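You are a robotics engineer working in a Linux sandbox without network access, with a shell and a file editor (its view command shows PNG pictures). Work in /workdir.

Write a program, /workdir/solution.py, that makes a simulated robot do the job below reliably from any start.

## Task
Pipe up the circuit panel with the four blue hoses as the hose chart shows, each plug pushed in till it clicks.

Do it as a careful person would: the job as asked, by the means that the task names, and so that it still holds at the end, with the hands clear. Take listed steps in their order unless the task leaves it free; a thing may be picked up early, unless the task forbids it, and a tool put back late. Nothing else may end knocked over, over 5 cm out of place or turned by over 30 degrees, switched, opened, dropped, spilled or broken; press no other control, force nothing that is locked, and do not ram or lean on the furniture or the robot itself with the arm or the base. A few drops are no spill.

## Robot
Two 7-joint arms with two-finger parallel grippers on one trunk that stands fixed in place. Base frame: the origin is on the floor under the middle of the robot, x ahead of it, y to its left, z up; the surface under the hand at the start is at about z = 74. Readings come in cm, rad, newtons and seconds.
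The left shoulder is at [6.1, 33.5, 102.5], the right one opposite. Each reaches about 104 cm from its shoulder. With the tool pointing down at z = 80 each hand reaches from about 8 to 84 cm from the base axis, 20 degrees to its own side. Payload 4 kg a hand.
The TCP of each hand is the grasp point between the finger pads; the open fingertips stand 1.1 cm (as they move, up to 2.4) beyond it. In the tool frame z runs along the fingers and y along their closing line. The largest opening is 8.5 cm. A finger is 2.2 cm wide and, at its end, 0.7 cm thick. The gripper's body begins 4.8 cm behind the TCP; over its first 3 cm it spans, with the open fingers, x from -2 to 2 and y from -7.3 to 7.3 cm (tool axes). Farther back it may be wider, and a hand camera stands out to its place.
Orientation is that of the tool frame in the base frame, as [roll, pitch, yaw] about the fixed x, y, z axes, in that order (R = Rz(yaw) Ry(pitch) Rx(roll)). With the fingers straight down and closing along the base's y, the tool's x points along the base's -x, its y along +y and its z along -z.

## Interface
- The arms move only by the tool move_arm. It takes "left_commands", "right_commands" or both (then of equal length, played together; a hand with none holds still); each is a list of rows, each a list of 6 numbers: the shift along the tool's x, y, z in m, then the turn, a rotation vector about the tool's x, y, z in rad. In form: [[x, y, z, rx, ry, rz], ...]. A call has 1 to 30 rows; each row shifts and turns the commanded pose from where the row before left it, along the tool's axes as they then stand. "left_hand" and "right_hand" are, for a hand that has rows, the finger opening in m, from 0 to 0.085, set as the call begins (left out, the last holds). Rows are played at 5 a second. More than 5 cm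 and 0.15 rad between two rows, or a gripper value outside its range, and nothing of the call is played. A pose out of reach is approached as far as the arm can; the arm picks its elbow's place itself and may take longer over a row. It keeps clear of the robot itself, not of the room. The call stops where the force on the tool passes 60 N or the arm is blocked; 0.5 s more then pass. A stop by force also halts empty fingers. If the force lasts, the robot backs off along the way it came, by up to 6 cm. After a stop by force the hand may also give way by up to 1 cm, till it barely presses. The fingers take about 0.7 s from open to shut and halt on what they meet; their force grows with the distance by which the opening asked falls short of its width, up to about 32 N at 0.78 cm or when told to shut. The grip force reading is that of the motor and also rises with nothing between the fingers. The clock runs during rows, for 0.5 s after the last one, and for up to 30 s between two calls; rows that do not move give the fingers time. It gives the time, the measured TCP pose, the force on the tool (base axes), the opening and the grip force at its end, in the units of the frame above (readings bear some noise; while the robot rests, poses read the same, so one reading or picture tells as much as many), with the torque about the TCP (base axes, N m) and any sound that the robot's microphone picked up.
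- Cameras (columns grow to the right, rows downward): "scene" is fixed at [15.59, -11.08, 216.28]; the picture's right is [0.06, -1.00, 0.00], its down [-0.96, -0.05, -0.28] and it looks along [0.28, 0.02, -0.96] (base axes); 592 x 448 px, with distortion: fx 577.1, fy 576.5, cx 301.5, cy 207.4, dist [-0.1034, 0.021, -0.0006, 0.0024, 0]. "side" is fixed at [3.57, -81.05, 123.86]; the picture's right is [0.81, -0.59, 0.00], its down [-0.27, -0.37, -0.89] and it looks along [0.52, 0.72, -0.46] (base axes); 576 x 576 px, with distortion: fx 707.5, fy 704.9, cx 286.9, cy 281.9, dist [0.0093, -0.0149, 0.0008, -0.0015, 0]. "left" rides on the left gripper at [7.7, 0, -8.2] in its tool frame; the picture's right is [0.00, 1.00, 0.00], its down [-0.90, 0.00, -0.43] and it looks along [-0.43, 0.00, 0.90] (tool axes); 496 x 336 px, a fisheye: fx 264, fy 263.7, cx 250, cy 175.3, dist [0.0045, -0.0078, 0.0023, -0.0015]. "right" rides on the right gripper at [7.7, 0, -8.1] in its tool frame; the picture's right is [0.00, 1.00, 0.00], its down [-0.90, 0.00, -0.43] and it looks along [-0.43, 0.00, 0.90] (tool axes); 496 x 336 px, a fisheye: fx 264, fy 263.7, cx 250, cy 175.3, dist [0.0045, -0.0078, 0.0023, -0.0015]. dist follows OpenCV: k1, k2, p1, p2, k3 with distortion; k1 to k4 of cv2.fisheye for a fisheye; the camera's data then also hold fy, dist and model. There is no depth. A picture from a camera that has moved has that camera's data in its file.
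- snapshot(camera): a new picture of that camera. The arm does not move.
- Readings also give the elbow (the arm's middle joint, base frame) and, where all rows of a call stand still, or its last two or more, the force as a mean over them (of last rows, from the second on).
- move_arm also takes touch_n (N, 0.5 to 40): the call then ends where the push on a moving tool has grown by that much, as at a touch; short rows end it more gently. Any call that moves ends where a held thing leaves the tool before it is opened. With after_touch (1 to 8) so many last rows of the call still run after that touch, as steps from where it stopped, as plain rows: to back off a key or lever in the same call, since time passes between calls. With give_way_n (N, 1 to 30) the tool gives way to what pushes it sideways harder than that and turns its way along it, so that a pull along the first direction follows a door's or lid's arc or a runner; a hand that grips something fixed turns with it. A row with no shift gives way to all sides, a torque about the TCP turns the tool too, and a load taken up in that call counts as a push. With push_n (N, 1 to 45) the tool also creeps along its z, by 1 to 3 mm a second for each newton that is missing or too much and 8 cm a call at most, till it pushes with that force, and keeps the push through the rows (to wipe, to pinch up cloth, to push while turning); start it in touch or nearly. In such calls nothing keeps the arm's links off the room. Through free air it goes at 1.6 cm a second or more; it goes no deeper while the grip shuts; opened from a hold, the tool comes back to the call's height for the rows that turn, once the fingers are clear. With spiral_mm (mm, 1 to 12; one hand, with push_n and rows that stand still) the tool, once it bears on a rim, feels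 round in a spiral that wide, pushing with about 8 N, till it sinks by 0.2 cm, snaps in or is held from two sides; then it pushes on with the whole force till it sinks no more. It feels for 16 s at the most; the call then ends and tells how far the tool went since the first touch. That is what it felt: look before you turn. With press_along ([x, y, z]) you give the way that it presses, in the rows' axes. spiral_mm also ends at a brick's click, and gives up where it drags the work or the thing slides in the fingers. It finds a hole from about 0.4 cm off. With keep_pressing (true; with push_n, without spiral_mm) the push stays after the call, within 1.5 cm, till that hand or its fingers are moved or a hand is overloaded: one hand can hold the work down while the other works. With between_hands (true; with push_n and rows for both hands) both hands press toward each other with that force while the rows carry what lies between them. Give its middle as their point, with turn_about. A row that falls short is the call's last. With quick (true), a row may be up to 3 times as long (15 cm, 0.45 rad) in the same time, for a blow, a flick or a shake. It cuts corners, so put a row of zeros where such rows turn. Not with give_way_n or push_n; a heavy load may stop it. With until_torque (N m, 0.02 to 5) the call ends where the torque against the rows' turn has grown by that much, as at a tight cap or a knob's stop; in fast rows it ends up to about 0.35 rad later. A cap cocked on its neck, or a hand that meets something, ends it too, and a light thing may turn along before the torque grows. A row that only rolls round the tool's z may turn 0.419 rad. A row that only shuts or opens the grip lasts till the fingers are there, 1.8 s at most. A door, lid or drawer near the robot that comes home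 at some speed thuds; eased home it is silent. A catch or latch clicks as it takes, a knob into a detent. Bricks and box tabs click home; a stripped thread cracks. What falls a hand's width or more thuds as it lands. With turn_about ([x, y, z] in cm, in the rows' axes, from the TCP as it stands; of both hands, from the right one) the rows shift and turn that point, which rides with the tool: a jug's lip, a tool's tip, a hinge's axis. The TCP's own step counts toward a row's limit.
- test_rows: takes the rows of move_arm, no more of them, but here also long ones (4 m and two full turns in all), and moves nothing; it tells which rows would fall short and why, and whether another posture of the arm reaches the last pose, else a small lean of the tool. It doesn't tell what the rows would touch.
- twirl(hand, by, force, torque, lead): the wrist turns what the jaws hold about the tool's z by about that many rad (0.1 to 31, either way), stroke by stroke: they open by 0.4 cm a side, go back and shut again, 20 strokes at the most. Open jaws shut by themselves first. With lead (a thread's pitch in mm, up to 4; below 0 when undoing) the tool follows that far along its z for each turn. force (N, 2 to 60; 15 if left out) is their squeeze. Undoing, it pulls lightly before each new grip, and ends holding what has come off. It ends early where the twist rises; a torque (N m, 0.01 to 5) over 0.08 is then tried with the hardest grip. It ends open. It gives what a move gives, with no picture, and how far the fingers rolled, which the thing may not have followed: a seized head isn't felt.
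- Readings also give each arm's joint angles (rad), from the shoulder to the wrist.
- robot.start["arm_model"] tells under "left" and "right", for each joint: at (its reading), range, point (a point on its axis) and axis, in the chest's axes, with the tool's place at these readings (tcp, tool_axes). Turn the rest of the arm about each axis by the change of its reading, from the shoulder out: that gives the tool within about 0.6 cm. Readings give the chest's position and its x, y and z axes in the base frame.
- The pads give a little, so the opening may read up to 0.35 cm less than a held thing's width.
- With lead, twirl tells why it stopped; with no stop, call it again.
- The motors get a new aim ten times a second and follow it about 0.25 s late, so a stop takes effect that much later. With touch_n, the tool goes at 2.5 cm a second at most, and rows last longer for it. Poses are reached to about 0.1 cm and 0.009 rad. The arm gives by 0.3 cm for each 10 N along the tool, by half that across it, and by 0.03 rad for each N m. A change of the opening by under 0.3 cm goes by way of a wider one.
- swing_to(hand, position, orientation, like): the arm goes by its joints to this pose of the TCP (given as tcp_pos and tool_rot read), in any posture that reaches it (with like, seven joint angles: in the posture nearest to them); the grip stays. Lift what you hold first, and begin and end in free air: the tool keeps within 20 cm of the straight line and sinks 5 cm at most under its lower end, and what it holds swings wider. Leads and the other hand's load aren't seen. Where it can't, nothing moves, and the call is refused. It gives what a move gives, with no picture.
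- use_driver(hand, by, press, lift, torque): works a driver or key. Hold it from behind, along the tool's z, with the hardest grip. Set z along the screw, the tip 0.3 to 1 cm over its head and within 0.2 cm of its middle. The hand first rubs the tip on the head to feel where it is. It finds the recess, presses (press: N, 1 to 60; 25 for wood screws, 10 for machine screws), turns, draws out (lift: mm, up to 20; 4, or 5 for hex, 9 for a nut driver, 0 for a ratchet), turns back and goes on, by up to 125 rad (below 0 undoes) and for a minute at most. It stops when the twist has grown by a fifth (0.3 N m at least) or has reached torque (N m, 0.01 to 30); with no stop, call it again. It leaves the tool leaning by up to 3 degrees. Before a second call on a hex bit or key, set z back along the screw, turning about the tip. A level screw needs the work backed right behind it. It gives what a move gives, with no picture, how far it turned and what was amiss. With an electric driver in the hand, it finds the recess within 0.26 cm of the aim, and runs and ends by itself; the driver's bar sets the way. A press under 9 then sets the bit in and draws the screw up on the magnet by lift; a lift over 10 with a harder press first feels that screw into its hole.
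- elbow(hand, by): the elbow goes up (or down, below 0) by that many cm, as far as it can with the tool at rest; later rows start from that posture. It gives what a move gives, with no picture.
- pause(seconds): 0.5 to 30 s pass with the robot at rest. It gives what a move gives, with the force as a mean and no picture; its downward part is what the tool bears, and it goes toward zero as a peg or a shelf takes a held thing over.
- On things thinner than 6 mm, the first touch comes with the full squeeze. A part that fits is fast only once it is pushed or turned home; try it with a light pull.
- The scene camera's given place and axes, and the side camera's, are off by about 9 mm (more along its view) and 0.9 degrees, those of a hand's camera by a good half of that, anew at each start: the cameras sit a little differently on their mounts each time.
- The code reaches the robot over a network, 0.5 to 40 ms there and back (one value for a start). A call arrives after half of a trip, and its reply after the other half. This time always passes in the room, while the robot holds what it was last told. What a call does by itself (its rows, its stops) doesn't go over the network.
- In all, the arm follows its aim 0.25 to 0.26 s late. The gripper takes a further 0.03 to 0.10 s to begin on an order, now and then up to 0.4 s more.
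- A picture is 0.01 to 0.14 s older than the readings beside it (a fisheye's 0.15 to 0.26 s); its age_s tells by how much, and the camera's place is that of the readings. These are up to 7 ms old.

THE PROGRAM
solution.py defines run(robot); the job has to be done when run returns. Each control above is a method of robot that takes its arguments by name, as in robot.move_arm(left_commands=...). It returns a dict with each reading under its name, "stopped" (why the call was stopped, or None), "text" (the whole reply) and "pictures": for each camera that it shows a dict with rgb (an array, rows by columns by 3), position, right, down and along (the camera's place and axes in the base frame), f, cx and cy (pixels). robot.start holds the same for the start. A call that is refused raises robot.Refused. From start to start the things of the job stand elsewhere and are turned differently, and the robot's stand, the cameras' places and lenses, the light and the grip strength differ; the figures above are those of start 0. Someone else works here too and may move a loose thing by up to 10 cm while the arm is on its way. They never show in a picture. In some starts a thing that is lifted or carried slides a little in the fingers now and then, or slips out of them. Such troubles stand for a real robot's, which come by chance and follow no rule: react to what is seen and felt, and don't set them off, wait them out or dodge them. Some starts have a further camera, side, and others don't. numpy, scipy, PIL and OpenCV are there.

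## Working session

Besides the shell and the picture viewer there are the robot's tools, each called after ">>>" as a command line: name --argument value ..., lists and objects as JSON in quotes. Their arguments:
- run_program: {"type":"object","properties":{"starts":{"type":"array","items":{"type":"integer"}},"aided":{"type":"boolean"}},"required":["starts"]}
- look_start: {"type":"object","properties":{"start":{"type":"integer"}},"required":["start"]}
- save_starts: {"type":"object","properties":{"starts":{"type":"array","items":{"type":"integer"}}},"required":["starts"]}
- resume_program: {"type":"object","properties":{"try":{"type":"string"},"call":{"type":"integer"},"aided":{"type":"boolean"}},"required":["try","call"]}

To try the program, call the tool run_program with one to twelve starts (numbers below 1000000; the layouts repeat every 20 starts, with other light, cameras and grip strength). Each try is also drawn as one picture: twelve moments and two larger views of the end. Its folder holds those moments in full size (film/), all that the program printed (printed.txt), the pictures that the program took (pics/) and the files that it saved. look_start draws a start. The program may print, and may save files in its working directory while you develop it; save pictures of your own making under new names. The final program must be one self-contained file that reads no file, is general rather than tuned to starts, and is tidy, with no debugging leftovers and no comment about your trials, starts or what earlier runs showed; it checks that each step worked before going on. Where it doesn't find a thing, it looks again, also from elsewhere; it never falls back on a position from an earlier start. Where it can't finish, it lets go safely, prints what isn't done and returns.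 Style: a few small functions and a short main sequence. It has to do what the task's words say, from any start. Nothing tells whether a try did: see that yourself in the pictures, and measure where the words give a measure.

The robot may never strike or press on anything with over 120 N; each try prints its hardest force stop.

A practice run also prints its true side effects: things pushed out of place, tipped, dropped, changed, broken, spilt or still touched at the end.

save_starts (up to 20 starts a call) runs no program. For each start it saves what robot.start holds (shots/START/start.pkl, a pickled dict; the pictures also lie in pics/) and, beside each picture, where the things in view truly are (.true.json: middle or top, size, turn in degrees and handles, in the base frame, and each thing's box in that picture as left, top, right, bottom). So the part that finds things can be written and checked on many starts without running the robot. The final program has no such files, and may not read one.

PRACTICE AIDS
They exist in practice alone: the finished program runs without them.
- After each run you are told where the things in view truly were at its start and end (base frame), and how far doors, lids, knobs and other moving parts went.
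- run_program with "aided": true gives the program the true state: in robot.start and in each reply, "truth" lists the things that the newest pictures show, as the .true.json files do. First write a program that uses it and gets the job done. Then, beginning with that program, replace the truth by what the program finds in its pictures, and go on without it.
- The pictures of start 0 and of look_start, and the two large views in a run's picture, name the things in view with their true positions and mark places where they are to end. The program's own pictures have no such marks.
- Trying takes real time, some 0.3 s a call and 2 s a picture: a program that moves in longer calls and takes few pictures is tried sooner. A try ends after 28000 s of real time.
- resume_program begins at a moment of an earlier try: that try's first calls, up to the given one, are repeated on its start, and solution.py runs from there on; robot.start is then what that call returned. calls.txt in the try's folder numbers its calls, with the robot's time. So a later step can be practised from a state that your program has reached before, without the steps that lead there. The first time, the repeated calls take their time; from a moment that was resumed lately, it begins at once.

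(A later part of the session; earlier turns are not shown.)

>>> run_program --starts '[0,1,9,16,19]' --aided true

```text
start 0: the program ran to its end; ended at 615 s after 251 calls; force stops 0; side effects: none; picture: runs/009_start0/film.png
truly, at the start (base frame, cm): air hose middle [53.7, 35.9, 74.3]; hose plug middle [40.6, 34.7, 74.6], turned -74.0 degrees; hose plug middle [41.9, 30.0, 74.6], turned -74.0 degrees; air hose middle [50.2, 23.9, 74.3]; hose plug middle [37.1, 23.1, 74.6], turned -76.0 degrees; hose plug middle [38.3, 18.5, 74.6], turned -76.0 degrees; air hose middle [61.3, -35.7, 74.3]; hose plug middle [48.2, -36.5, 74.6], turned -76.0 degrees; hose plug middle [49.4, -41.1, 74.6], turned -76.0 degrees; air hose middle [48.2, -42.4, 74.3]; hose plug middle [35.2, -40.8, 74.6], turned -50.0 degrees; hose plug middle [38.2, -44.5, 74.6], turned -50.0 degrees; hose chart middle [83.8, -10.6, 87.3], turned -81.0 degrees
truly, at the end (base frame, cm): air hose middle [58.1, -1.1, 85.6]; hose plug middle [57.8, 8.5, 81.4], turned -56.0 degrees; hose plug middle [47.1, -1.8, 81.0], turned -127.0 degrees; air hose middle [56.4, -5.2, 80.9]; hose plug middle [58.1, -3.5, 82.0], turned -104.0 degrees; hose plug middle [47.1, -6.8, 81.0], turned -53.0 degrees; air hose middle [54.0, -14.0, 81.7]; hose plug middle [47.1, -19.8, 80.4], turned -143.0 degrees; hose plug middle [47.1, -11.8, 81.0], turned 54.0 degrees; air hose middle [51.0, -20.3, 83.0]; hose plug middle [47.1, -25.8, 80.4], turned -5.0 degrees; hose plug middle [58.1, -16.5, 82.0], turned -131.0 degrees
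truly, parts that move: light switch rocker turns from -7 (shut) to 7 (open) degrees: 7 at the start, 7 to 7 on the way, 7 at the end
seated 8 []
sim 615 real 831 cpu 59

start 1: the program ran to its end; ended at 807 s after 300 calls; force stops 0; side effects: none; picture: runs/009_start1/film.png
truly, at the start (base frame, cm): air hose middle [54.1, 24.1, 74.4]; hose plug middle [44.8, 33.5, 74.7], turned -124.0 degrees; hose plug middle [42.0, 29.2, 74.7], turned -119.0 degrees; air hose middle [45.7, 28.4, 74.7]; hose plug middle [33.5, 26.3, 74.6], turned 95.0 degrees; hose plug middle [34.4, 21.8, 74.6], turned 120.0 degrees; air hose middle [41.5, -37.9, 74.3]; hose plug middle [30.3, -30.7, 74.6], turned -113.0 degrees; hose plug middle [28.8, -35.4, 74.6], turned -113.0 degrees; air hose middle [54.0, -41.9, 74.4]; hose plug middle [41.4, -46.2, 74.7], turned -66.0 degrees; hose plug middle [44.0, -50.3, 74.6], turned -59.0 degrees; hose chart middle [77.4, -16.8, 87.3], turned -106.0 degrees
truly, at the end (base frame, cm): air hose middle [49.6, -3.8, 82.5]; hose plug middle [53.1, -3.5, 82.1], turned -72.0 degrees; hose plug middle [42.1, -6.8, 81.0], turned -113.0 degrees; air hose middle [48.1, 1.1, 80.9]; hose plug middle [52.9, 8.5, 81.5], turned 126.0 degrees; hose plug middle [42.1, -1.8, 81.0], turned -173.0 degrees; air hose middle [35.3, -18.3, 83.6]; hose plug middle [42.1, -11.8, 81.0], turned 68.0 degrees; hose plug middle [42.1, -19.8, 80.4], turned -150.0 degrees; air hose middle [52.9, -24.8, 81.5]; hose plug middle [53.1, -16.5, 82.0], turned -132.0 degrees; hose plug middle [42.1, -25.8, 80.4], turned 53.0 degrees
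seated 8 []
sim 807 real 1118 cpu 86

start 9: the program ran to its end; ended at 808 s after 322 calls; force stops 0; side effects: none; picture: runs/009_start9/film.png
truly, at the start (base frame, cm): air hose middle [49.2, 50.2, 74.3]; hose plug middle [37.0, 55.4, 74.6], turned -105.0 degrees; hose plug middle [36.7, 52.1, 74.7], turned -109.0 degrees; air hose middle [47.1, 46.6, 74.3]; hose plug middle [34.1, 45.6, 74.6], turned -74.0 degrees; hose plug middle [35.0, 41.6, 74.6], turned -79.0 degrees; air hose middle [53.3, -25.0, 74.3]; hose plug middle [43.4, -16.4, 74.6], turned -120.0 degrees; hose plug middle [41.0, -20.5, 74.6], turned -120.0 degrees; air hose middle [42.7, -13.5, 75.2]; hose plug middle [30.4, -17.9, 74.6], turned -56.0 degrees; hose plug middle [33.1, -21.9, 74.6], turned -56.0 degrees; hose chart middle [78.7, 6.2, 87.3], turned -92.0 degrees
truly, at the end (base frame, cm): air hose middle [47.4, 24.5, 81.0]; hose plug middle [42.1, 18.2, 81.0], turned 128.0 degrees; hose plug middle [52.8, 28.5, 81.4], turned -40.0 degrees; air hose middle [45.2, 18.0, 81.0]; hose plug middle [42.1, 13.2, 81.0], turned 80.0 degrees; hose plug middle [53.1, 16.5, 82.0], turned -36.0 degrees; air hose middle [52.8, -5.0, 81.7]; hose plug middle [42.1, -5.8, 80.4], turned -113.0 degrees; hose plug middle [53.1, 3.5, 82.0], turned -132.0 degrees; air hose middle [45.1, 8.9, 82.8]; hose plug middle [42.1, 8.2, 81.0], turned -141.0 degrees; hose plug middle [42.1, 0.2, 80.4], turned 67.0 degrees; orange t-shirt middle [50.2, -65.9, 78.0]
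seated 8 []
sim 808 real 1161 cpu 75

start 16: the program ran to its end; ended at 593 s after 251 calls; force stops 0; side effects: none; picture: runs/009_start16/film.png
truly, at the start (base frame, cm): air hose middle [55.0, 35.4, 74.3]; hose plug middle [41.9, 37.2, 74.6], turned -87.0 degrees; hose plug middle [42.2, 32.4, 74.6], turned -87.0 degrees; air hose middle [44.8, 26.3, 74.3]; hose plug middle [32.0, 29.1, 74.6], turned -91.0 degrees; hose plug middle [31.9, 24.3, 74.6], turned -91.0 degrees; air hose middle [42.3, -20.5, 76.1]; hose plug middle [30.1, -23.7, 74.6], turned -62.0 degrees; hose plug middle [32.4, -27.9, 74.6], turned -62.0 degrees; air hose middle [53.2, -38.2, 74.3]; hose plug middle [40.6, -41.8, 74.6], turned -64.0 degrees; hose plug middle [42.7, -46.1, 74.6], turned -64.0 degrees; hose chart middle [79.5, -11.8, 87.3], turned -97.0 degrees
truly, at the end (base frame, cm): air hose middle [52.5, 4.4, 81.0]; hose plug middle [52.8, 13.5, 81.4], turned -63.0 degrees; hose plug middle [42.1, 3.2, 81.0], turned -39.0 degrees; air hose middle [52.0, 0.6, 81.3]; hose plug middle [53.1, 1.5, 82.0], turned -76.0 degrees; hose plug middle [42.1, -1.7, 81.0], turned -25.0 degrees; air hose middle [52.4, -13.5, 81.0]; hose plug middle [42.1, -20.8, 80.5], turned 142.0 degrees; hose plug middle [53.1, -11.5, 82.0], turned -11.0 degrees; air hose middle [49.3, -9.0, 81.6]; hose plug middle [42.1, -14.8, 80.4], turned -129.0 degrees; hose plug middle [42.1, -6.8, 81.0], turned 39.0 degrees
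truly, parts that move: light switch rocker turns from -7 (shut) to 7 (open) degrees: 7 at the start, 7 to 7 on the way, 7 at the end
seated 8 []
sim 593 real 844 cpu 61

start 19: the program crashed; ended at 320 s after 104 calls; force stops 0; side effects: none; picture: runs/009_start19/film.png
truly, at the start (base frame, cm): air hose middle [55.0, 44.8, 74.3]; hose plug middle [43.7, 51.7, 74.6], turned -111.0 degrees; hose plug middle [42.0, 47.2, 74.6], turned -111.0 degrees; air hose middle [45.4, 41.2, 74.3]; hose plug middle [32.1, 43.6, 74.6], turned -69.0 degrees; hose plug middle [33.8, 39.1, 74.6], turned -69.0 degrees; air hose middle [47.5, -23.6, 74.3]; hose plug middle [36.7, -16.1, 74.6], turned -114.0 degrees; hose plug middle [34.7, -20.5, 74.6], turned -115.0 degrees; air hose middle [40.2, -19.8, 74.4]; hose plug middle [30.2, -12.1, 74.6], turned -114.0 degrees; hose plug middle [27.1, -16.0, 74.6], turned -113.0 degrees; hose chart middle [69.8, 1.8, 87.3], turned -100.0 degrees
truly, at the end (base frame, cm): air hose middle [55.0, 44.8, 74.3]; hose plug middle [43.7, 51.7, 74.6], turned -111.0 degrees; hose plug middle [42.0, 47.2, 74.6], turned -111.0 degrees; air hose middle [45.4, 41.2, 74.3]; hose plug middle [32.1, 43.6, 74.6], turned -69.0 degrees; hose plug middle [33.8, 39.1, 74.6], turned -69.0 degrees; air hose middle [41.2, 9.1, 80.6]; hose plug middle [37.1, 0.2, 80.4], turned -152.0 degrees; hose plug middle [37.1, 8.2, 81.0], turned -2.0 degrees; air hose middle [41.8, -38.1, 74.4]; hose plug middle [49.4, -28.4, 74.6], turned -57.0 degrees; hose plug middle [44.3, -34.9, 74.8], turned -25.0 degrees; hose chart middle [69.8, 1.8, 87.3], turned -100.0 degrees
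sim 320 real 449 cpu 49
Traceback (most recent call last):
  File "solution.py", line 1229, in run
    try: _run(_Rec(robot))
         ~~~~^^^^^^^^^^^^^
  File "solution.py", line 1196, in run
    connect(job, job.pairs[k], side)
    ~~~~~~~^^^^^^^^^^^^^^^^^^^^^^^^^
  File "solution.py", line 1181, in connect
    advance(job, sight, pair, attempt)
    ~~~~~~~^^^^^^^^^^^^^^^^^^^^^^^^^^^
  File "solution.py", line 1170, in advance
    lay_out(job, sight, ends, best_of(plan_lay_out(job, sight, pair, end) for end in ends))
                              ~~~~~~~^^^^^^^^^^^^^^^^^^^^^^^^^^^^^^^^^^^^^^^^^^^^^^^^^^^^^
  File "solution.py", line 730, in best_of
    return sorted(itertools.chain(*plans), key=lambda move: move.cost)[:6]
                  ~~~~~~~~~~~~~~~^^^^^^^^
  File "solution.py", line 1170, in <genexpr>
    lay_out(job, sight, ends, best_of(plan_lay_out(job, sight, pair, end) for end in ends))
                                      ~~~~~~~~~~~~^^^^^^^^^^^^^^^^^^^^^^^
  File "solution.py", line 1085, in plan_lay_out
    over, goal = (spot - np.r_[max(back, -spare) * unit((spot - anchor)[:2]), 0, 0, 0] for back in (0, min(distance, 5)))
    ^^^^^^^^^^
  File "solution.py", line 1085, in <genexpr>
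    over, goal = (spot - np.r_[max(back, -spare) * unit((spot - anchor)[:2]), 0, 0, 0] for back in (0, min(distance, 5)))
                                                         ~~~~~^~~~~~~~
ValueError: operands could not be broadcast together with shapes (5,) (3,)
```

```bash
cd /workdir; wc -l src/*.py; cat src/g_main.py
```

```text
  267 src/a_base.py
   94 src/b_panel.py
   47 src/c_chart.py
  158 src/d_hoses.py
  203 src/e_plan.py
  245 src/f_act.py
  188 src/g_main.py
 1202 total


# ---------------------------------------------------------------- choosing the next move

EASY = 3.0  # the most that may speak against taking a plug as it lies


def easy_grips(obstacles, plug):
    """The slanted grips, with their costs, that take a plug without trouble."""
    costs = [] if plug is None or plug[4] else [(grip, obstacles.cost(grip, plug)) for grip in SLANTED]
    return [(grip, cost) for grip, cost in costs if cost < EASY]


def plan_lifting(hand, obstacles, plug, course, count=5):
    """Moves that take a plug and lift its whole hose off the table."""
    middle = np.clip(course.mean(0)[:2], obstacles.panel[:2] - (4, 42), obstacles.panel[:2] + (12, 42))
    return best_moves(obstacles, [
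        Move(cost + 0.03 * abs(middle[1] - obstacles.panel[1]) + 0.05 * abs(shift), hand, grip, plug, lifting_path(grip, plug, middle + (shift, 0)))
        for grip, cost in easy_grips(obstacles, plug) for shift in (0, 6, -6)], count)


def plan_second_plug(job, obstacles, plug, first, second, count=5):
    """Moves that take a plug to the second port while its hose is seated in the first; the loop is to lie off the free ports."""
    anchor = seat(job.panel, first)
    across = heading(bearing(seat(job.panel, second) - anchor) + 90)
    away = across * np.sign(sum(across @ (anchor - seat(job.panel, port))[:2] for port in job.free_ports() - {first, second}))
    return best_moves(obstacles, [
        Move(take_cost + cost, hand, grip, plug, carry_path(grip, plug, goal, anchor), goal)
        for grip, take_cost in easy_grips(obstacles, plug) for goal, cost in seats_and_costs(obstacles, grip, second, away)
        if cost < np.inf for hand in job.hands], count)


def judge_spots(spots, plan):
    """The first few spots, each with the cost of the move that `plan` finds from there added, the best first."""
    judged = [(cost + min([move.cost for move in plan(spot)] + [10]), spot) for cost, spot in spots[:5]]
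    return sorted(judged, key=lambda spot: spot[0])


def plan_laying(job, sight, hand, grip, pair):
    """Moves that lay a hanging hose from a free spot to one port of a pair, each with that port and that spot."""
    obstacles, options = job.obstacles(sight), []
    for first, second in (pair, pair[::-1]):
        later = job.obstacles(sight, None, [seat(job.panel, first)])
        spots = [spot for spot in free_spots(later, seat(job.panel, first), (22, 25, 28, 31), 4) if (spot[1][1] - job.panel[1]) * hand.side > 0]
        for cost, spot in judge_spots(spots, lambda spot: plan_second_plug(job, later, spot, first, second, 1))[:2]:
            moves = best_moves(obstacles, [Move(cost + more, hand, grip, None, laying_path(grip, spot, goal), goal)
                                           for goal, more in seats_and_costs(obstacles, grip, first, heading(spot[3]))], 3)
            options += [(move, first, spot) for move in moves]
            trace("laying", first, spot - [*job.panel[:3], 0, 0], cost, [(round(m.cost, 1), int(m.goal[3])) for m in moves])  #D
    return sorted(options, key=lambda option: option[0].cost)[:6]


def anchor_of(job, end):
    return seat(job.panel, end.port) if end.port else end.course[HALF_STEPS]


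def plan_lay_out(job, sight, pair, end):
    """Moves that pick an awkward end up by its plug or its hose and lay it where it is easy to take."""
    obstacles, anchor = job.obstacles(sight, end), anchor_of(job, end)
    if end.port:
        spots = judge_spots(free_spots(obstacles, anchor, (23, 27, 31), 2),
                            lambda spot: plan_second_plug(job, obstacles, spot, end.port, pair[pair[0] == end.port], 1))
    else:
        spots = judge_spots(free_spots(obstacles, anchor, (12, 18, 24), 2)[::3],
                            lambda spot: plan_lifting(sight.hand, obstacles, spot, end.course, 1))
    moves, with_plug = [], job.obstacles(sight, end, [] if end.plug is None else [end.plug])
    for (handle, distance), grip in itertools.product(handles(job.panel, end.plug, end.course), UPRIGHT):
        take_cost = (with_plug if distance else obstacles).cost(grip, handle) + 0.2 * distance + bool(distance)
        for cost, spot in spots[:3] if take_cost < np.inf else []:
            spare = HOSE_LENGTH - distance - 6 - np.linalg.norm((spot - anchor)[:2]) if end.port else 0
            over, goal = (spot - np.r_[max(back, -spare) * unit((spot - anchor)[:2]), 0, 0, 0] for back in (0, min(distance, 5)))
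            path = carry_path(grip, handle, over, anchor) + [backed(grip.pose(over), 0, 4 + min(distance, 8))]
            moves += [Move(take_cost + cost + obstacles.cost(grip, goal), hand, grip, handle, path, goal) for hand in job.hands]
    return best_moves(obstacles, moves)


# ---------------------------------------------------------------- the steps of the job

def finish_plug(job, move, port):
    plug_in(move.hand, move.grip, move.goal)
    job.seated.add(port)
    let_go(move.hand, 6)


def end_of(move, ends):
    return min(ends, key=lambda end: np.linalg.norm(end.course[:HALF_STEPS] - move.plug[:3], axis=1).min())


def plug_first_end(job, sight, pair, lifts):
    """Lifts a free hose, lays its lower end ready on the table and plugs the upper one in."""
    lift = begin(job, lifts)
    hand, hose = lift.hand, end_of(lift, sight.ends).hose
    trace("lift", lift.cost, lift.plug - [*job.panel[:3], 0, 0], lift.grip.slant)  #D
    take(job, sight, lift, lift.path[-1][0])
    carry(hand, lift.path)
    options = plan_laying(job, sight._replace(ends=[end for end in sight.ends if end.hose != hose]), hand, lift.grip, pair)
    lay = begin(job, [option[0] for option in options])
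    _, port, job.focus = next(option for option in options if option[0] is lay)
    trace("lay", port, job.focus - [*job.panel[:3], 0, 0], lay.cost, lay.goal[3], lay.posture)  #D
    hand.load = lay.grip, job.focus
    for _ in range(4):  #D
        job.robot.snapshot(camera=hand.name), hand.rest(5)  #D
    carry(hand, lay.path[1:])
    finish_plug(job, lay, port)


def plug_second_end(job, sight, pair, end, moves):
    move = begin(job, moves)
    trace("second", move.hand.name, move.cost, move.goal[3], move.grip.slant, move.posture)  #D
    take(job, sight, move, anchor_of(job, end))
    carry(move.hand, move.path)
    finish_plug(job, move, pair[pair[0] == end.port])


def lay_out(job, sight, ends, moves):
    check(moves, "the hose cannot be taken where it lies")
    move = begin(job, moves)
    end = end_of(move, ends)
    trace("lay out", move.hand.name, move.cost, move.plug - [*job.panel[:3], 0, 0], move.goal - [*job.panel[:3], 0, 0], move.plug is end.plug)  #D
    take(job, sight, move, anchor_of(job, end), move.plug is end.plug)
    job.focus = move.goal
    put_down(move)


def free_hand(job, hand, sight):
    """Lays a plug that the hand still holds on a free spot, lets go and rises."""
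    if hand.load and holds_plug(hand):
        (grip, anchor), obstacles = hand.load, job.obstacles(sight._replace(ends=[]))
        start = grip.place(*hand.pose())
        moves = [Move(cost, hand, grip, None, carry_path(grip, start, spot, anchor), spot)
                 for cost, spot in free_spots(job.obstacles(sight), anchor, (16, 22, 28), 2)]
        move = next((move for move in best_moves(obstacles, moves, swing=False) if hand.can_go(poses_of(move)[0])), None)
        trace("put back", None if move is None else move.goal - [*job.panel[:3], 0, 0])  #D
        put_down(move) if move else lower_and_let_go(hand)
        job.focus = hand.pose()[0]
    elif hand.load or hand.pose()[0][2] < CARRY_Z:
        job.focus = hand.pose()[0]
        let_go(hand) if job.focus[2] < CARRY_Z + 5 else setattr(hand, "load", None)


def advance(job, sight, pair, attempt):
    """Does the next step toward joining a pair of ports."""
    if job.seated & set(pair):
        ends = [end for end in sight.ends if end.port in pair]
    else:
        ends = [end for end in sight.ends if end.port is None and abs(end.plug[1] - job.focus[1]) < 32]
    if not ends:
        job.focus = on_panel(job.panel, (0, 31 * (attempt % 3 - 1), 0))
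    elif ends[0].plug is None and np.linalg.norm((ends[0].course[0] - job.focus[:3])[:2]) > 10:
        job.focus = ends[0].course[0]
    elif ends[0].port and (moves := plan_second_plug(job, job.obstacles(sight, ends[0]), ends[0].plug, ends[0].port, pair[pair[0] == ends[0].port])):
        plug_second_end(job, sight, pair, ends[0], moves)
    elif not ends[0].port and (moves := best_of(plan_lifting(sight.hand, job.obstacles(sight, end), end.plug, end.course) for end in ends)):
        plug_first_end(job, sight, pair, moves)
    else:
        lay_out(job, sight, ends, best_of(plan_lay_out(job, sight, pair, end) for end in ends))


def connect(job, pair, side):
    """Joins a pair of ports with a hose from one side of the panel, looking afresh before each step."""
    job.focus = on_panel(job.panel, (0, 31 * side, 0))
    for attempt in range(10):
        if job.seated >= set(pair):
            return
        sight = job.survey()
        try:
            advance(job, sight, pair, attempt)
        except Trouble as trouble:
            trace("TROUBLE", trouble)  #D
            for hand in job.hands:
                free_hand(job, hand, sight)


def run(robot):
    job = Job(robot)
    job.find_panel()
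    for hand in job.hands:
        job.measure_panel(hand)
    job.read_chart(job.hands[1])
    job.pairs.sort(key=lambda pair: sum(PORTS[port][1] for port in pair))
    for k, side in ((1, -1), (0, -1), (2, 1), (3, 1)):
        connect(job, job.pairs[k], side)
        if not job.seated >= set(job.pairs[k]): break  #D
    job.focus = job.panel
    job.survey()
    for hand in job.hands:
        park(hand)
    print("seated", len(job.seated), sorted(job.free_ports()))
```

```bash
cd /workdir; cat src/a_base.py src/f_act.py
```

```text
import collections
import functools
import heapq
import itertools

import cv2
import numpy as np
from scipy.optimize import least_squares
from scipy.spatial import cKDTree
from scipy.spatial.transform import Rotation

UP = np.array([0.0, 0.0, 1.0])
TABLE_Z = 74.0
SIDE = {"left": 1, "right": -1}
CAMERA_IN_TOOL = np.array([7.7, 0.0, -8.2])
MAST = (-5.0, 0.0)


class Trouble(Exception):
    """A step did not work out; the hand has to be freed and the step tried anew."""


# ---------------------------------------------------------------- geometry

def unit(v):
    return v / (np.linalg.norm(v, axis=-1, keepdims=True) + 1e-12)


def turn(axis, degrees):
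    return Rotation.from_euler(axis, degrees, degrees=True).as_matrix()


def tool_axes(yaw, lean):
    """Fingers down, then leaned toward the camera's side and turned about the vertical."""
    return turn("z", yaw) @ np.diag([-1.0, 1.0, -1.0]) @ turn("y", lean)


def heading(degrees):
    return np.array([np.cos(np.radians(degrees)), np.sin(np.radians(degrees))])


def bearing(v):
    return np.degrees(np.arctan2(v[1], v[0]))


def wrapped(degrees):
    return (degrees + 180) % 360 - 180


def grid(*axes):
    return np.stack(np.meshgrid(*axes, indexing="ij"), -1)


def chroma(rgb, floor=8):
    """Redness and blueness against green, which hardly depend on the brightness."""
    log = np.log(rgb.astype(np.float32) + floor)
    return log[..., 0] - log[..., 1], log[..., 2] - log[..., 1]


class View:
    """One picture with its camera; `mount` is the correction of the camera's given place."""

    def __init__(self, picture, mount=None):
        self.picture = picture
        self.rgb = picture["rgb"]
        self.clear = np.ones(self.rgb.shape[:2], np.float32)
        self.mount = np.zeros(6) if mount is None else mount
        u, _, vt = np.linalg.svd(np.array([picture[k] for k in ("right", "down", "along")], float).T)
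        self.given = np.array(picture["position"], float), u @ vt

    def place(self, mount=None):
        mount = self.mount if mount is None else mount
        p, R = self.given
        return p + R @ mount[:3], R @ Rotation.from_rotvec(mount[3:]).as_matrix()

    def project(self, points, mount=None):
        p, R = self.place(mount)
        x, y, z = np.moveaxis((points - p) @ R, -1, 0)
        k = self.picture["dist"]
        if self.picture["model"] == "fisheye":
            r = np.hypot(x, y) + 1e-9
            angle = np.minimum(np.arctan2(r, z), 1.6)
            scale = angle * np.polyval([k[3], k[2], k[1], k[0], 1], angle ** 2) / r
            u, v = x * scale, y * scale
        else:
            x, y = (np.clip(c / np.maximum(z, 1e-3), -1.2, 1.2) for c in (x, y))
            r2 = x * x + y * y
            scale = np.polyval([k[4], k[1], k[0], 1], r2)
            u = x * scale + 2 * k[2] * x * y + k[3] * (r2 + 2 * x * x)
            v = y * scale + 2 * k[3] * x * y + k[2] * (r2 + 2 * y * y)
        return np.stack([self.picture["f"] * u + self.picture["cx"], self.picture["fy"] * v + self.picture["cy"]], -1)

    def paint(self, image, points, value):
        """Fills the outline of the convex body with these points in a map of this picture."""
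        cv2.fillConvexPoly(image, cv2.convexHull(np.rint(self.project(points)).astype(np.int32)), value)

    def maps(self):
        """For each pixel: how black it is, how much it looks like a hose, and whether the view is clear."""
        value = self.rgb.max(2).astype(np.float32)
        around = cv2.morphologyEx(cv2.GaussianBlur(value, (0, 0), 1.5), cv2.MORPH_CLOSE, np.ones((41, 41)))
        black = np.clip((0.76 - value / np.maximum(around, 0.7 * np.median(value))) / 0.46, 0, 1)
        red, blue = chroma(cv2.GaussianBlur(self.rgb, (0, 0), 0.7), 25)
        hose = cv2.morphologyEx(blue - red, cv2.MORPH_TOPHAT, np.ones((13, 13))) * np.clip((blue - red) / 0.2, 0, 1)
        hose = np.clip(hose / max(0.3, np.percentile(hose, 99.7)), 0, 1)
        return (np.dstack([black * (1 - hose), hose, np.ones_like(hose)]) * self.clear[..., None]).astype(np.float32)

    def sample(self, image, points, outside=0.0):
        """The values of a map of this picture at points of the room."""
        uv = self.project(points).astype(np.float32).reshape(-1, 2)
        rows = np.resize(uv, (len(uv) // 1000 + 1, min(len(uv), 1000), 2))
        values = cv2.remap(image, rows[..., 0], rows[..., 1], cv2.INTER_LINEAR, borderValue=(outside,) * 4)
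        return values.reshape(-1, *image.shape[2:])[:len(uv)].reshape(*points.shape[:-1], *image.shape[2:])


# ---------------------------------------------------------------- arms

class Chain:
    """The kinematics of one arm, for many sets of joint angles at once."""

    def __init__(self, start, name):
        model = start["arm_model"][name]
        origin, axes = np.array(start["chest position"]), np.array(start["chest axes"])
        self.at, self.range = np.array(model["at"]), np.array(model["range"])
        self.point, self.axis = np.array(model["point"]) @ axes + origin, unit(np.array(model["axis"]) @ axes)
        self.tcp, self.tool = np.array(model["tcp"]) @ axes + origin, (np.array(model["tool_axes"]) @ axes).T
        self.posts = np.array([MAST, self.point[1, :2] * [1, -0.9]])

    def forward(self, q):
        """TCP, tool axes, and a point and the direction of each joint's axis."""
        R, t = np.tile(np.eye(3), (len(q), 1, 1)), np.zeros((len(q), 3))
        points, axes = [], []
        for point, axis, angle in zip(self.point, self.axis, (q - self.at).T):
            points.append(R @ point + t)
            axes.append(R @ axis)
            R = R @ Rotation.from_rotvec(angle[:, None] * axis).as_matrix()
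            t = points[-1] - R @ point
        return R @ self.tcp + t, R @ self.tool, np.stack(points, 1), np.stack(axes, 1)

    def step(self, q, p, R, damping=1e-3):
        """The least joint motion toward a pose, and how far off the pose was."""
        tcp, tool, points, axes = self.forward(q)
        twist = Rotation.from_matrix(R @ tool.transpose(0, 2, 1)).as_rotvec()
        error = np.concatenate([(p - tcp) / 30, twist], 1)
        J = np.concatenate([np.cross(axes, tcp[:, None] - points) / 30, axes], 2)
        dq = (J @ np.linalg.solve(J.transpose(0, 2, 1) @ J + damping * np.eye(6), error[..., None]))[..., 0]
        return q + dq / np.maximum(1, np.abs(dq).max(1, keepdims=True) / 0.5), np.linalg.norm(error, axis=1)

    def margin(self, q):
        """How far the joints are from their stops, and the elbow from being stretched."""
        return np.minimum(np.minimum(q - self.range[:, 0], self.range[:, 1] - q).min(-1), q[..., 3] - 0.25)

    def strain(self, q):
        """What speaks against postures: joints near their stops, a low or twisted elbow, links by the mast or the other arm."""
        joints, margin = self.forward(q)[2], self.margin(q)
        links = np.concatenate([np.linspace(joints[:, 1], joints[:, 3], 4), np.linspace(joints[:, 3], joints[:, 5], 4)])
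        room = np.linalg.norm(links[:, :, None, :2] - self.posts, axis=-1).min((0, 2))
        strain = (5 * np.maximum(0.3 - margin, 0) + 0.08 * np.maximum(110 - joints[:, 3, 2], 0)
                  + 0.1 * np.maximum(21 - room, 0) + np.maximum(np.abs(q[:, 2]) - 1.7, 0) * np.maximum(3 - 4 * q[:, 1], 0))
        return np.where((margin > 0.08) & (joints[:, 3, 2] > 97) & (room > 14), strain, np.inf)

    def swing_cost(self, start, postures):
        """The worst strain on the way to each of these postures, and a little for the length of the way."""
        strains = self.strain(np.linspace(start, postures, 5)[2:].reshape(-1, 7)).reshape(3, -1)
        return strains.max(0) + 0.08 * np.abs(postures - start).max(1)

    def postures(self, p, R, near):
        """Elbow-up postures that reach a pose, with the elbow in many places."""
        q = np.array([near] + [[0.5 * s, 0.7, s, 1.4, -0.5 * s, 1.4, roll]
                               for s in np.linspace(-1.8, 1.8, 13) for roll in (-2.2, 0, 2.2)])
        for _ in range(25):
            q, error = self.step(q, p, R)
        q = (q + np.pi) % (2 * np.pi) - np.pi
        found = []
        for posture in q[(error < 2e-3) & (self.margin(q) > 0.1) & (q[:, 1] > 0) & (q[:, 5] > 0.15)]:
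            if all(np.abs(posture - other).max() > 0.2 for other in found):
                found.append(posture)
        return np.array(found).reshape(-1, 7)


def finger_boxes(width):
    """Boxes (low corner, high corner) in tool axes that hold the two fingers at an opening."""
    h = width / 2
    dz = np.sqrt(5.75 ** 2 - (h - 0.55) ** 2) - 5.72
    one = np.array([[(-1.1, h, dz - 1.35), (1.1, h + 0.8, dz + 2.38)], [(-1.35, h + 0.5, dz - 1.4), (1.35, h + 1.5, dz + 0.7)],
                    [(-1.95, h, dz - 3.4), (1.95, h + 3.2, dz - 1.3)], [(-1.95, 0, -5), (1.95, min(h + 4.6, 7.3), dz - 3.4)]])
    return np.concatenate([one, np.sort(one * [1, -1, 1], 1)])


def box_points(box, spacing):
    """Points on the faces of a box."""
    points = grid(*[np.linspace(low, high, int((high - low) / spacing) + 2) for low, high in zip(*box)]).reshape(-1, 3)
    return points[((points == box[0]) | (points == box[1])).any(1)]


def between(poses, step, angle):
    """Positions and axes at even steps (cm, rad) from the first pose through the others."""
    pieces = [tuple(part[None] for part in poses[0])]
    for (p0, R0), (p1, R1) in zip(poses, poses[1:]):
        twist = Rotation.from_matrix(R0.T @ R1).as_rotvec()
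        count = int(max(np.linalg.norm(p1 - p0) / step, np.linalg.norm(twist) / angle)) + 1
        shares = np.arange(1, count + 1)[:, None] / count
        pieces.append((p0 + shares * (p1 - p0), R0 @ Rotation.from_rotvec(shares * twist).as_matrix()))
    return tuple(np.concatenate(part) for part in zip(*pieces))


def rows_through(poses, step, angle):
    """Rows for move_arm that lead from the first pose through the others."""
    p, R = between(poses, step, angle)
    shifts = (np.diff(p, axis=0)[:, None] @ R[:-1])[:, 0] / 100
    return np.c_[shifts, Rotation.from_matrix(R[:-1].transpose(0, 2, 1) @ R[1:]).as_rotvec()].tolist()


class Hand:
    """One arm with its gripper and camera."""

    def __init__(self, robot, name):
        self.robot, self.name, self.side = robot, name, SIDE[name]
        self.chain = Chain(robot.start, name)
        self.mount = np.zeros(6)
        self.reply = robot.start
        self.heard = []
        self.load = None  # while it holds a hose: the grip, and where the hose's other end is

    def read(self, what):
        return np.array(self.reply[f"{self.name}_{what}"], float)

    def pose(self):
        return self.read("tcp_pos"), Rotation.from_euler("xyz", self.read("tool_rot")).as_matrix()

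    def note(self, reply):
        """Keeps a reply; returns whether the motion ran to its end."""
        self.reply = reply
        self.heard += [line for line in reply["text"].splitlines() if line.startswith("heard")]
        return not reply["stopped"] and "out of reach" not in reply["text"]

    def play(self, rows, width=None, **options):
        if width is not None:
            options[f"{self.name}_hand"] = width / 100
        return all(self.note(self.robot.move_arm(**{f"{self.name}_commands": rows[i:i + 30]}, **options))
                   for i in range(0, len(rows), 30))

    def go(self, *poses, step=3, rest=0, **options):
        return self.play(rows_through([self.pose(), *poses], step, 0.14) + [[0] * 6] * rest, **options)

    def rest(self, rows=1, **options):
        self.play([[0] * 6] * rows, **options)

    def can_go(self, poses):
        rows = rows_through([self.pose(), *poses], 100, 3)
        return "every row is in reach" in self.robot.test_rows(**{f"{self.name}_commands": rows})["text"]

    def swing(self, posture):
        """Goes to a posture by the joints; returns whether it got there."""
        p, R = (x[0] for x in self.chain.forward(posture[None])[:2])
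        try:
            return self.note(self.robot.swing_to(hand=self.name, position=p.tolist(), like=posture.tolist(),
                                                 orientation=Rotation.from_matrix(R).as_euler("xyz").tolist()))
        except self.robot.Refused:
            return False

    def look(self):
        view = View(self.robot.snapshot(camera=self.name)["pictures"][self.name], self.mount)
        p, R = self.pose()
        for box in finger_boxes(float(self.read("width"))):
            view.paint(view.clear, p + box_points(box, 1.0) @ R.T, 0)
        return view


# ---------------------------------------------------------------- looking

def swing_to_any(hand, poses):
    """Swings to the handiest of these poses; False if none is in reach."""
    now = hand.read("joint angles")
    postures = np.concatenate([hand.chain.postures(p, R, now) for p, R in poses])
    costs = hand.chain.swing_cost(now, postures) + 0.3 * np.abs(postures - now).max(1) + 0.15 * np.abs(postures[:, 2])
    return any(hand.swing(postures[k]) for k in np.argsort(costs)[:3] if costs[k] < np.inf)


def park(hand):
    swing_to_any(hand, [(np.array([22, 58 * hand.side, 112]), tool_axes(55 * hand.side + yaw, 0)) for yaw in (0, 90, 180, 270)])


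def look_from(hand, panel, eye, target, yaws=(0, 180)):
    """A picture of a target from as near to a place as the arm gets (both in panel axes, y toward the hand's side)."""
    eye, target = on_panel(panel, np.array([eye, target]) * [1, hand.side, 1])
    for share in (0, 0.15, 0.3, 0.5, 0.8):
        place = eye + share * (np.array([42, 25 * hand.side, 110]) - eye)
        aim = Rotation.align_vectors(target - place, -UP)[0].as_matrix()
        if swing_to_any(hand, [(place - R @ CAMERA_IN_TOOL, R) for R in (aim @ tool_axes(yaw * hand.side, 13) for yaw in yaws)]):
            return hand.look()
    raise Trouble(f"the {hand.name} arm finds no place to look from")


# plug: None if only the hose is seen; port: where the hose's other plug is seated, or None; hose: a number that both its ends share
LooseEnd = collections.namedtuple("LooseEnd", "plug course port hose")
Sight = collections.namedtuple("Sight", "hand views ends loops")


class Job:
    """What is known of the panel, the chart and the work done."""

    def __init__(self, robot):
        self.robot, self.hands = robot, [Hand(robot, name) for name in SIDE]
        self.panel = self.chart = self.pairs = None
        self.seated, self.panel_views, self.tried = set(), [], []
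        self.focus = None  # where the next loose plug is expected

    def free_ports(self):
        return set(sum(self.pairs, ())) - self.seated

    def make_room_for(self, hand):
        for other in self.hands:
            if other is not hand and other.pose()[0][1] * other.side < 56:
                park(other)

    def find_panel(self):
        views = [View(self.robot.start["pictures"][name]) for name in ("scene", *SIDE)]
        for hand in (*self.hands, None):
            self.panel = panel_roughly(views)
            if self.panel is not None or hand is None:
                break
            park(hand)
            views = [View(self.robot.snapshot(camera="scene")["pictures"]["scene"]), hand.look()]
        if self.panel is None:
            raise Trouble("the panel is not to be seen")

    def measure_panel(self, hand):
        """Looks at the ports from all round; that gives their places and how the hand's camera sits."""
        self.make_room_for(hand)
        for height in (27, 22, 32):
            hand.mount[:] = 0
            self.panel_views += [look_from(hand, self.panel, (x, y, height), (5, 0, 5), [yaw])
                                 for x, y, yaw in ((3, 0, 0), (5, -10, 60), (-8, 3, 120), (10, 6, 180))]
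            hands = [other for other in self.hands if other is hand or other.mount.any()]
            self.panel, bores = fit_panel(self.panel, self.panel_views, [other.mount for other in hands])
            trace("panel", self.panel, bores, hand.mount)  #D
            if bores.min() >= 14:
                return
        raise Trouble("the ports are not seen well enough")

    def read_chart(self, hand):
        for eye in ((-2, 5, 32), (4, -8, 30), (4, 18, 30), None):
            if eye is None:
                park(hand)
                view = View(self.robot.snapshot(camera="scene")["pictures"]["scene"])
            else:
                view = look_from(hand, self.panel, eye, (32, 0, 14))
            self.chart = find_chart(view, self.panel)
            self.pairs = None if self.chart is None else read_chart(view, self.chart)
            trace("chart", self.chart, self.pairs)  #D
            if self.pairs:
                return
        raise Trouble("the chart cannot be read")

    def survey(self):
        """Looks from three places at the table toward the focus and makes out the loose ends and the finished loops."""
        y = 0.7 * (self.focus[1] - self.panel[1])
        hand = self.hands[int(self.panel[1] + y < 0)]
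        self.make_room_for(hand)
        hand.rest(width=8.5)
        along = np.array([0, y * hand.side, 0])
        views = [look_from(hand, self.panel, along + eye, along + (2, 0, 0)) for eye in ((0, -14, 40), (-12, 6, 40), (9, 12, 36))]
        self.seated -= {port for port in self.seated
                        if any(sight_bore(view, on_panel(self.panel, PORTS[port]), 0.2) is not None for view in views)}
        evidence = [(view, hose_evidence(view, self.panel)) for view in views]
        loops = [join_halves(*(follow_hose(evidence, self.panel, seat(self.panel, port)) for port in pair))[1]
                 for pair in self.pairs if self.seated >= set(pair)]
        ends = list(self.loose_ends(views, evidence))
        trace("survey", hand.name, len(self.seated), *[f"{'?' * (end.plug is None)}{np.round((end.course[0, :2] if end.plug is None else end.plug[[0, 1, 3, 4]]) - [*self.panel[:2], 0, 0][:2 + 2 * (end.plug is not None)]).astype(int).tolist()}{end.port or end.hose}" for end in ends], keep=dict(ends=[tuple(e) for e in ends], loops=loops, panel=self.panel, chart=self.chart, pairs=self.pairs, focus=self.focus, seated=set(self.seated), mounts={h.name: h.mount.copy() for h in self.hands}))  #D
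        return Sight(hand, views, ends, loops)

    def loose_ends(self, views, evidence):
        plugs = [plug for plug in find_plugs(views, self.panel)
                 if all(np.linalg.norm((plug - seat(self.panel, port))[:3] * [1, 1, 0.5]) > 1.6 for port in self.seated)]
        ports = [None] * len(plugs) + [port for pair in self.pairs for port in pair if self.seated & set(pair) == {port}]
        anchors = [seat(self.panel, port) for port in ports if port]
        partners = pair_off(evidence, self.panel, plugs, anchors, self.focus[:2])
        for i, (plug, port) in enumerate(zip(plugs + anchors, ports)):
            j, course = partners.get(i) or (i, whole_course(evidence, self.panel, plug))
            if port is None:
                yield LooseEnd(plug, course, ports[j], min(i, j))
            elif i == j:
                yield LooseEnd(None, course[::-1], port, i)

    def obstacles(self, sight, end=None, plugs=()):
        """What is in the way; of a loose end's own hose only the far part counts."""
        plugs = [*plugs, *(seat(self.panel, port) for port in self.seated),
                 *(other.plug for other in sight.ends if other is not end and other.plug is not None)]
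        courses = {other.hose: other.course for other in sight.ends} | ({end.hose: end.course[HALF_STEPS:]} if end else {})
        return Obstacles(self.panel, self.chart, plugs, [*courses.values(), *sight.loops], self.tried)


# ---------------------------------------------------------------- handling a plug

def check(good, trouble):
    if not good:
        raise Trouble(trouble)


def holds_plug(hand):
    return 1.0 < hand.read("width") < 1.45


def begin(job, moves):
    """Swings to the start of the best move that its arm accepts as a whole, and returns this move."""
    for move in moves:
        job.make_room_for(move.hand)
        if move.hand.swing(move.posture) and move.hand.can_go(poses_of(move)[0]):
            job.tried += [place for place in (move.plug, move.goal) if place is not None and (place is move.plug or place[4] == -90)]
            return move
        trace("not accepted", move.hand.name, move.posture)  #D
    raise Trouble("the arm does not get there")


def take(job, sight, move, anchor, by_plug=True):
    """Checks the move's plug from close by and grips it, gently at first; or grips a hose."""
    hand, place = move.hand, move.plug
    check(hand.go(approach_path(move.grip, place)[1], step=4.5, width=OPENING, rest=1), "the way to the plug is barred")
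    if by_plug:
        view = hand.look()
        place, _ = fit_plug([view, *sight.views], job.panel, place, 0.15)
        trace("check", place - move.plug, plug_likeness([view], place[None])[0], keep=dict(plug=place))  #D
        check(plug_likeness([view], place[None])[0] > 0.5, "the plug is no longer where it was")
    pose = move.grip.pose(place)
    hand.go(backed(pose, 0, 1.8), step=2.5, rest=1, touch_n=10) and hand.go(pose, step=0.45, touch_n=8)
    trace("down", hand.pose()[0] - pose[0], hand.read("ft_force"))  #D
    check(hand.pose()[0][2] < pose[0][2] + 0.35, "something lies under the fingers")
    for width in (1.2, 0.5) if by_plug else (1.2, 0.1):
        hand.rest(width=width)
        trace("width", hand.read("width"), hand.read("grip_force"))  #D
        check(hand.read("width") < 1.45, "the fingers meet more than the plug")
    check(holds_plug(hand) if by_plug else 0.17 < hand.read("width") < 0.7, "the fingers missed")
    hand.load = move.grip, anchor


def carry(hand, path):
    check(hand.go(*path, rest=1) and holds_plug(hand), "the plug was lost or caught on the way")


def held_plug(view, pose, grip):
    """Where the held plug's middle is and which way it points, in tool axes, from the rims of its collar and its body."""
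    trials = grid(np.arange(-1, 1, 0.025), np.radians(np.arange(-12, 30))).reshape(-1, 2, 1, 1)
    across = np.array([0.0, 1.0, 0.0])
    normal = np.cross(grip.tip_way, across)
    middle, tilt = grip.middle + trials[:, 0] * normal, trials[:, 1]
    way, out = np.cos(tilt) * grip.tip_way + np.sin(tilt) * normal, np.cos(tilt) * normal - np.sin(tilt) * grip.tip_way
    angles = np.radians([-40, -30, -15, 15, 30, 40])[:, None]
    arc = np.cos(angles) * out + np.sin(angles) * across
    red, blue = chroma(view.rgb, 25)
    collar, black = np.clip((blue - red) / 0.6, 0, 1), View(view.picture).maps[..., 0]

    def mean(image, along, radius, gap=0.0):
        return view.sample(image, pose[0] + (middle + along * way + radius * arc + gap * out) @ pose[1].T).mean(1)

    score = (mean(collar, -1.45, 0.52, -0.1) - mean(collar, -1.45, 0.52, 0.1)
             + mean(black, 1.3, 0.53, -0.1) - mean(black, 1.3, 0.53, 0.1) + mean(black, 0, 0.6)) / 3
    weights = np.maximum(score - score.max() + 0.04, 0)
    trace("held", np.average(trials[:, :, 0, 0], 0, weights) * [1, 57.3], score.max())  #D
    check(score.max() > 0.5, "the plug sits askew in the fingers")
    return np.average(middle[:, 0], 0, weights), unit(np.average(way[:, 0], 0, weights))


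def wipe_port(hand, pose):
    """Strokes outward with the plug's tip just over a port, to push aside a hose that lies on it."""
    p, R = backed(pose, 0, 1.2)
    hand.go((p, R), step=0.5, touch_n=3)
    for yaw in (0, 180, 90, 270):
        hand.go((p + np.r_[1.8 * heading(yaw), 0], R), (p, R), step=0.5, touch_n=4)


def plug_in(hand, grip, goal):
    """Sets the held plug straight over its port, feels for the bore and pushes until it clicks."""
    for attempt in range(3):
        carry(hand, [backed(grip.pose(goal), 0, 3.7)])
        middle, way = held_plug(hand.look(), hand.pose(), grip)
        trace("hover", hand.read("width"), hand.read("joint angles"), keep=dict(middle=middle, tip_way=way))  #D
        check(way @ grip.tip_way > np.cos(np.radians(14)), "the plug sits askew in the fingers")
        R = grip.axes(*goal[3:]) @ Rotation.align_vectors(grip.tip_way, way)[0].as_matrix()
        pose = goal[:3] - R @ middle, R
        hand.heard.clear()
        check(hand.go(backed(pose, 0, 3), backed(pose, 0, 1.6), step=0.7, rest=1, touch_n=10), "the way to the port is barred")
        if attempt:
            wipe_port(hand, pose)
        began = hand.reply["time_s"]  #D
        hand.rest(2, push_n=20, spiral_mm=6, press_along=way.tolist())
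        trace("pushed", hand.pose()[0] - pose[0], hand.heard, round(hand.reply["time_s"] - began, 1), hand.read("ft_force"))  #D
        if any("snap" in sound for sound in hand.heard):
            return
        hand.go(backed(hand.pose(), 0, 2), step=0.7)
    raise Trouble("the plug does not click")


def let_go(hand, back=0):
    hand.rest(width=OPENING)
    hand.load = None
    hand.go(*leaving_path(hand.pose(), back), step=2.5)


def put_down(move):
    """Follows a move's path and sets the load down at its goal; if it is held up, it is set down where it is."""
    hand, pose = move.hand, move.grip.pose(move.goal)
    if hand.go(*move.path, backed(pose, 0, 1.5), touch_n=7):
        hand.go(pose, step=0.45, touch_n=5)
        let_go(hand)
    else:
        lower_and_let_go(hand)


def lower_and_let_go(hand):
    hand.go(backed(hand.pose(), 0, TABLE_Z + 3 - hand.pose()[0][2]), step=0.5, touch_n=4)
    let_go(hand)
```

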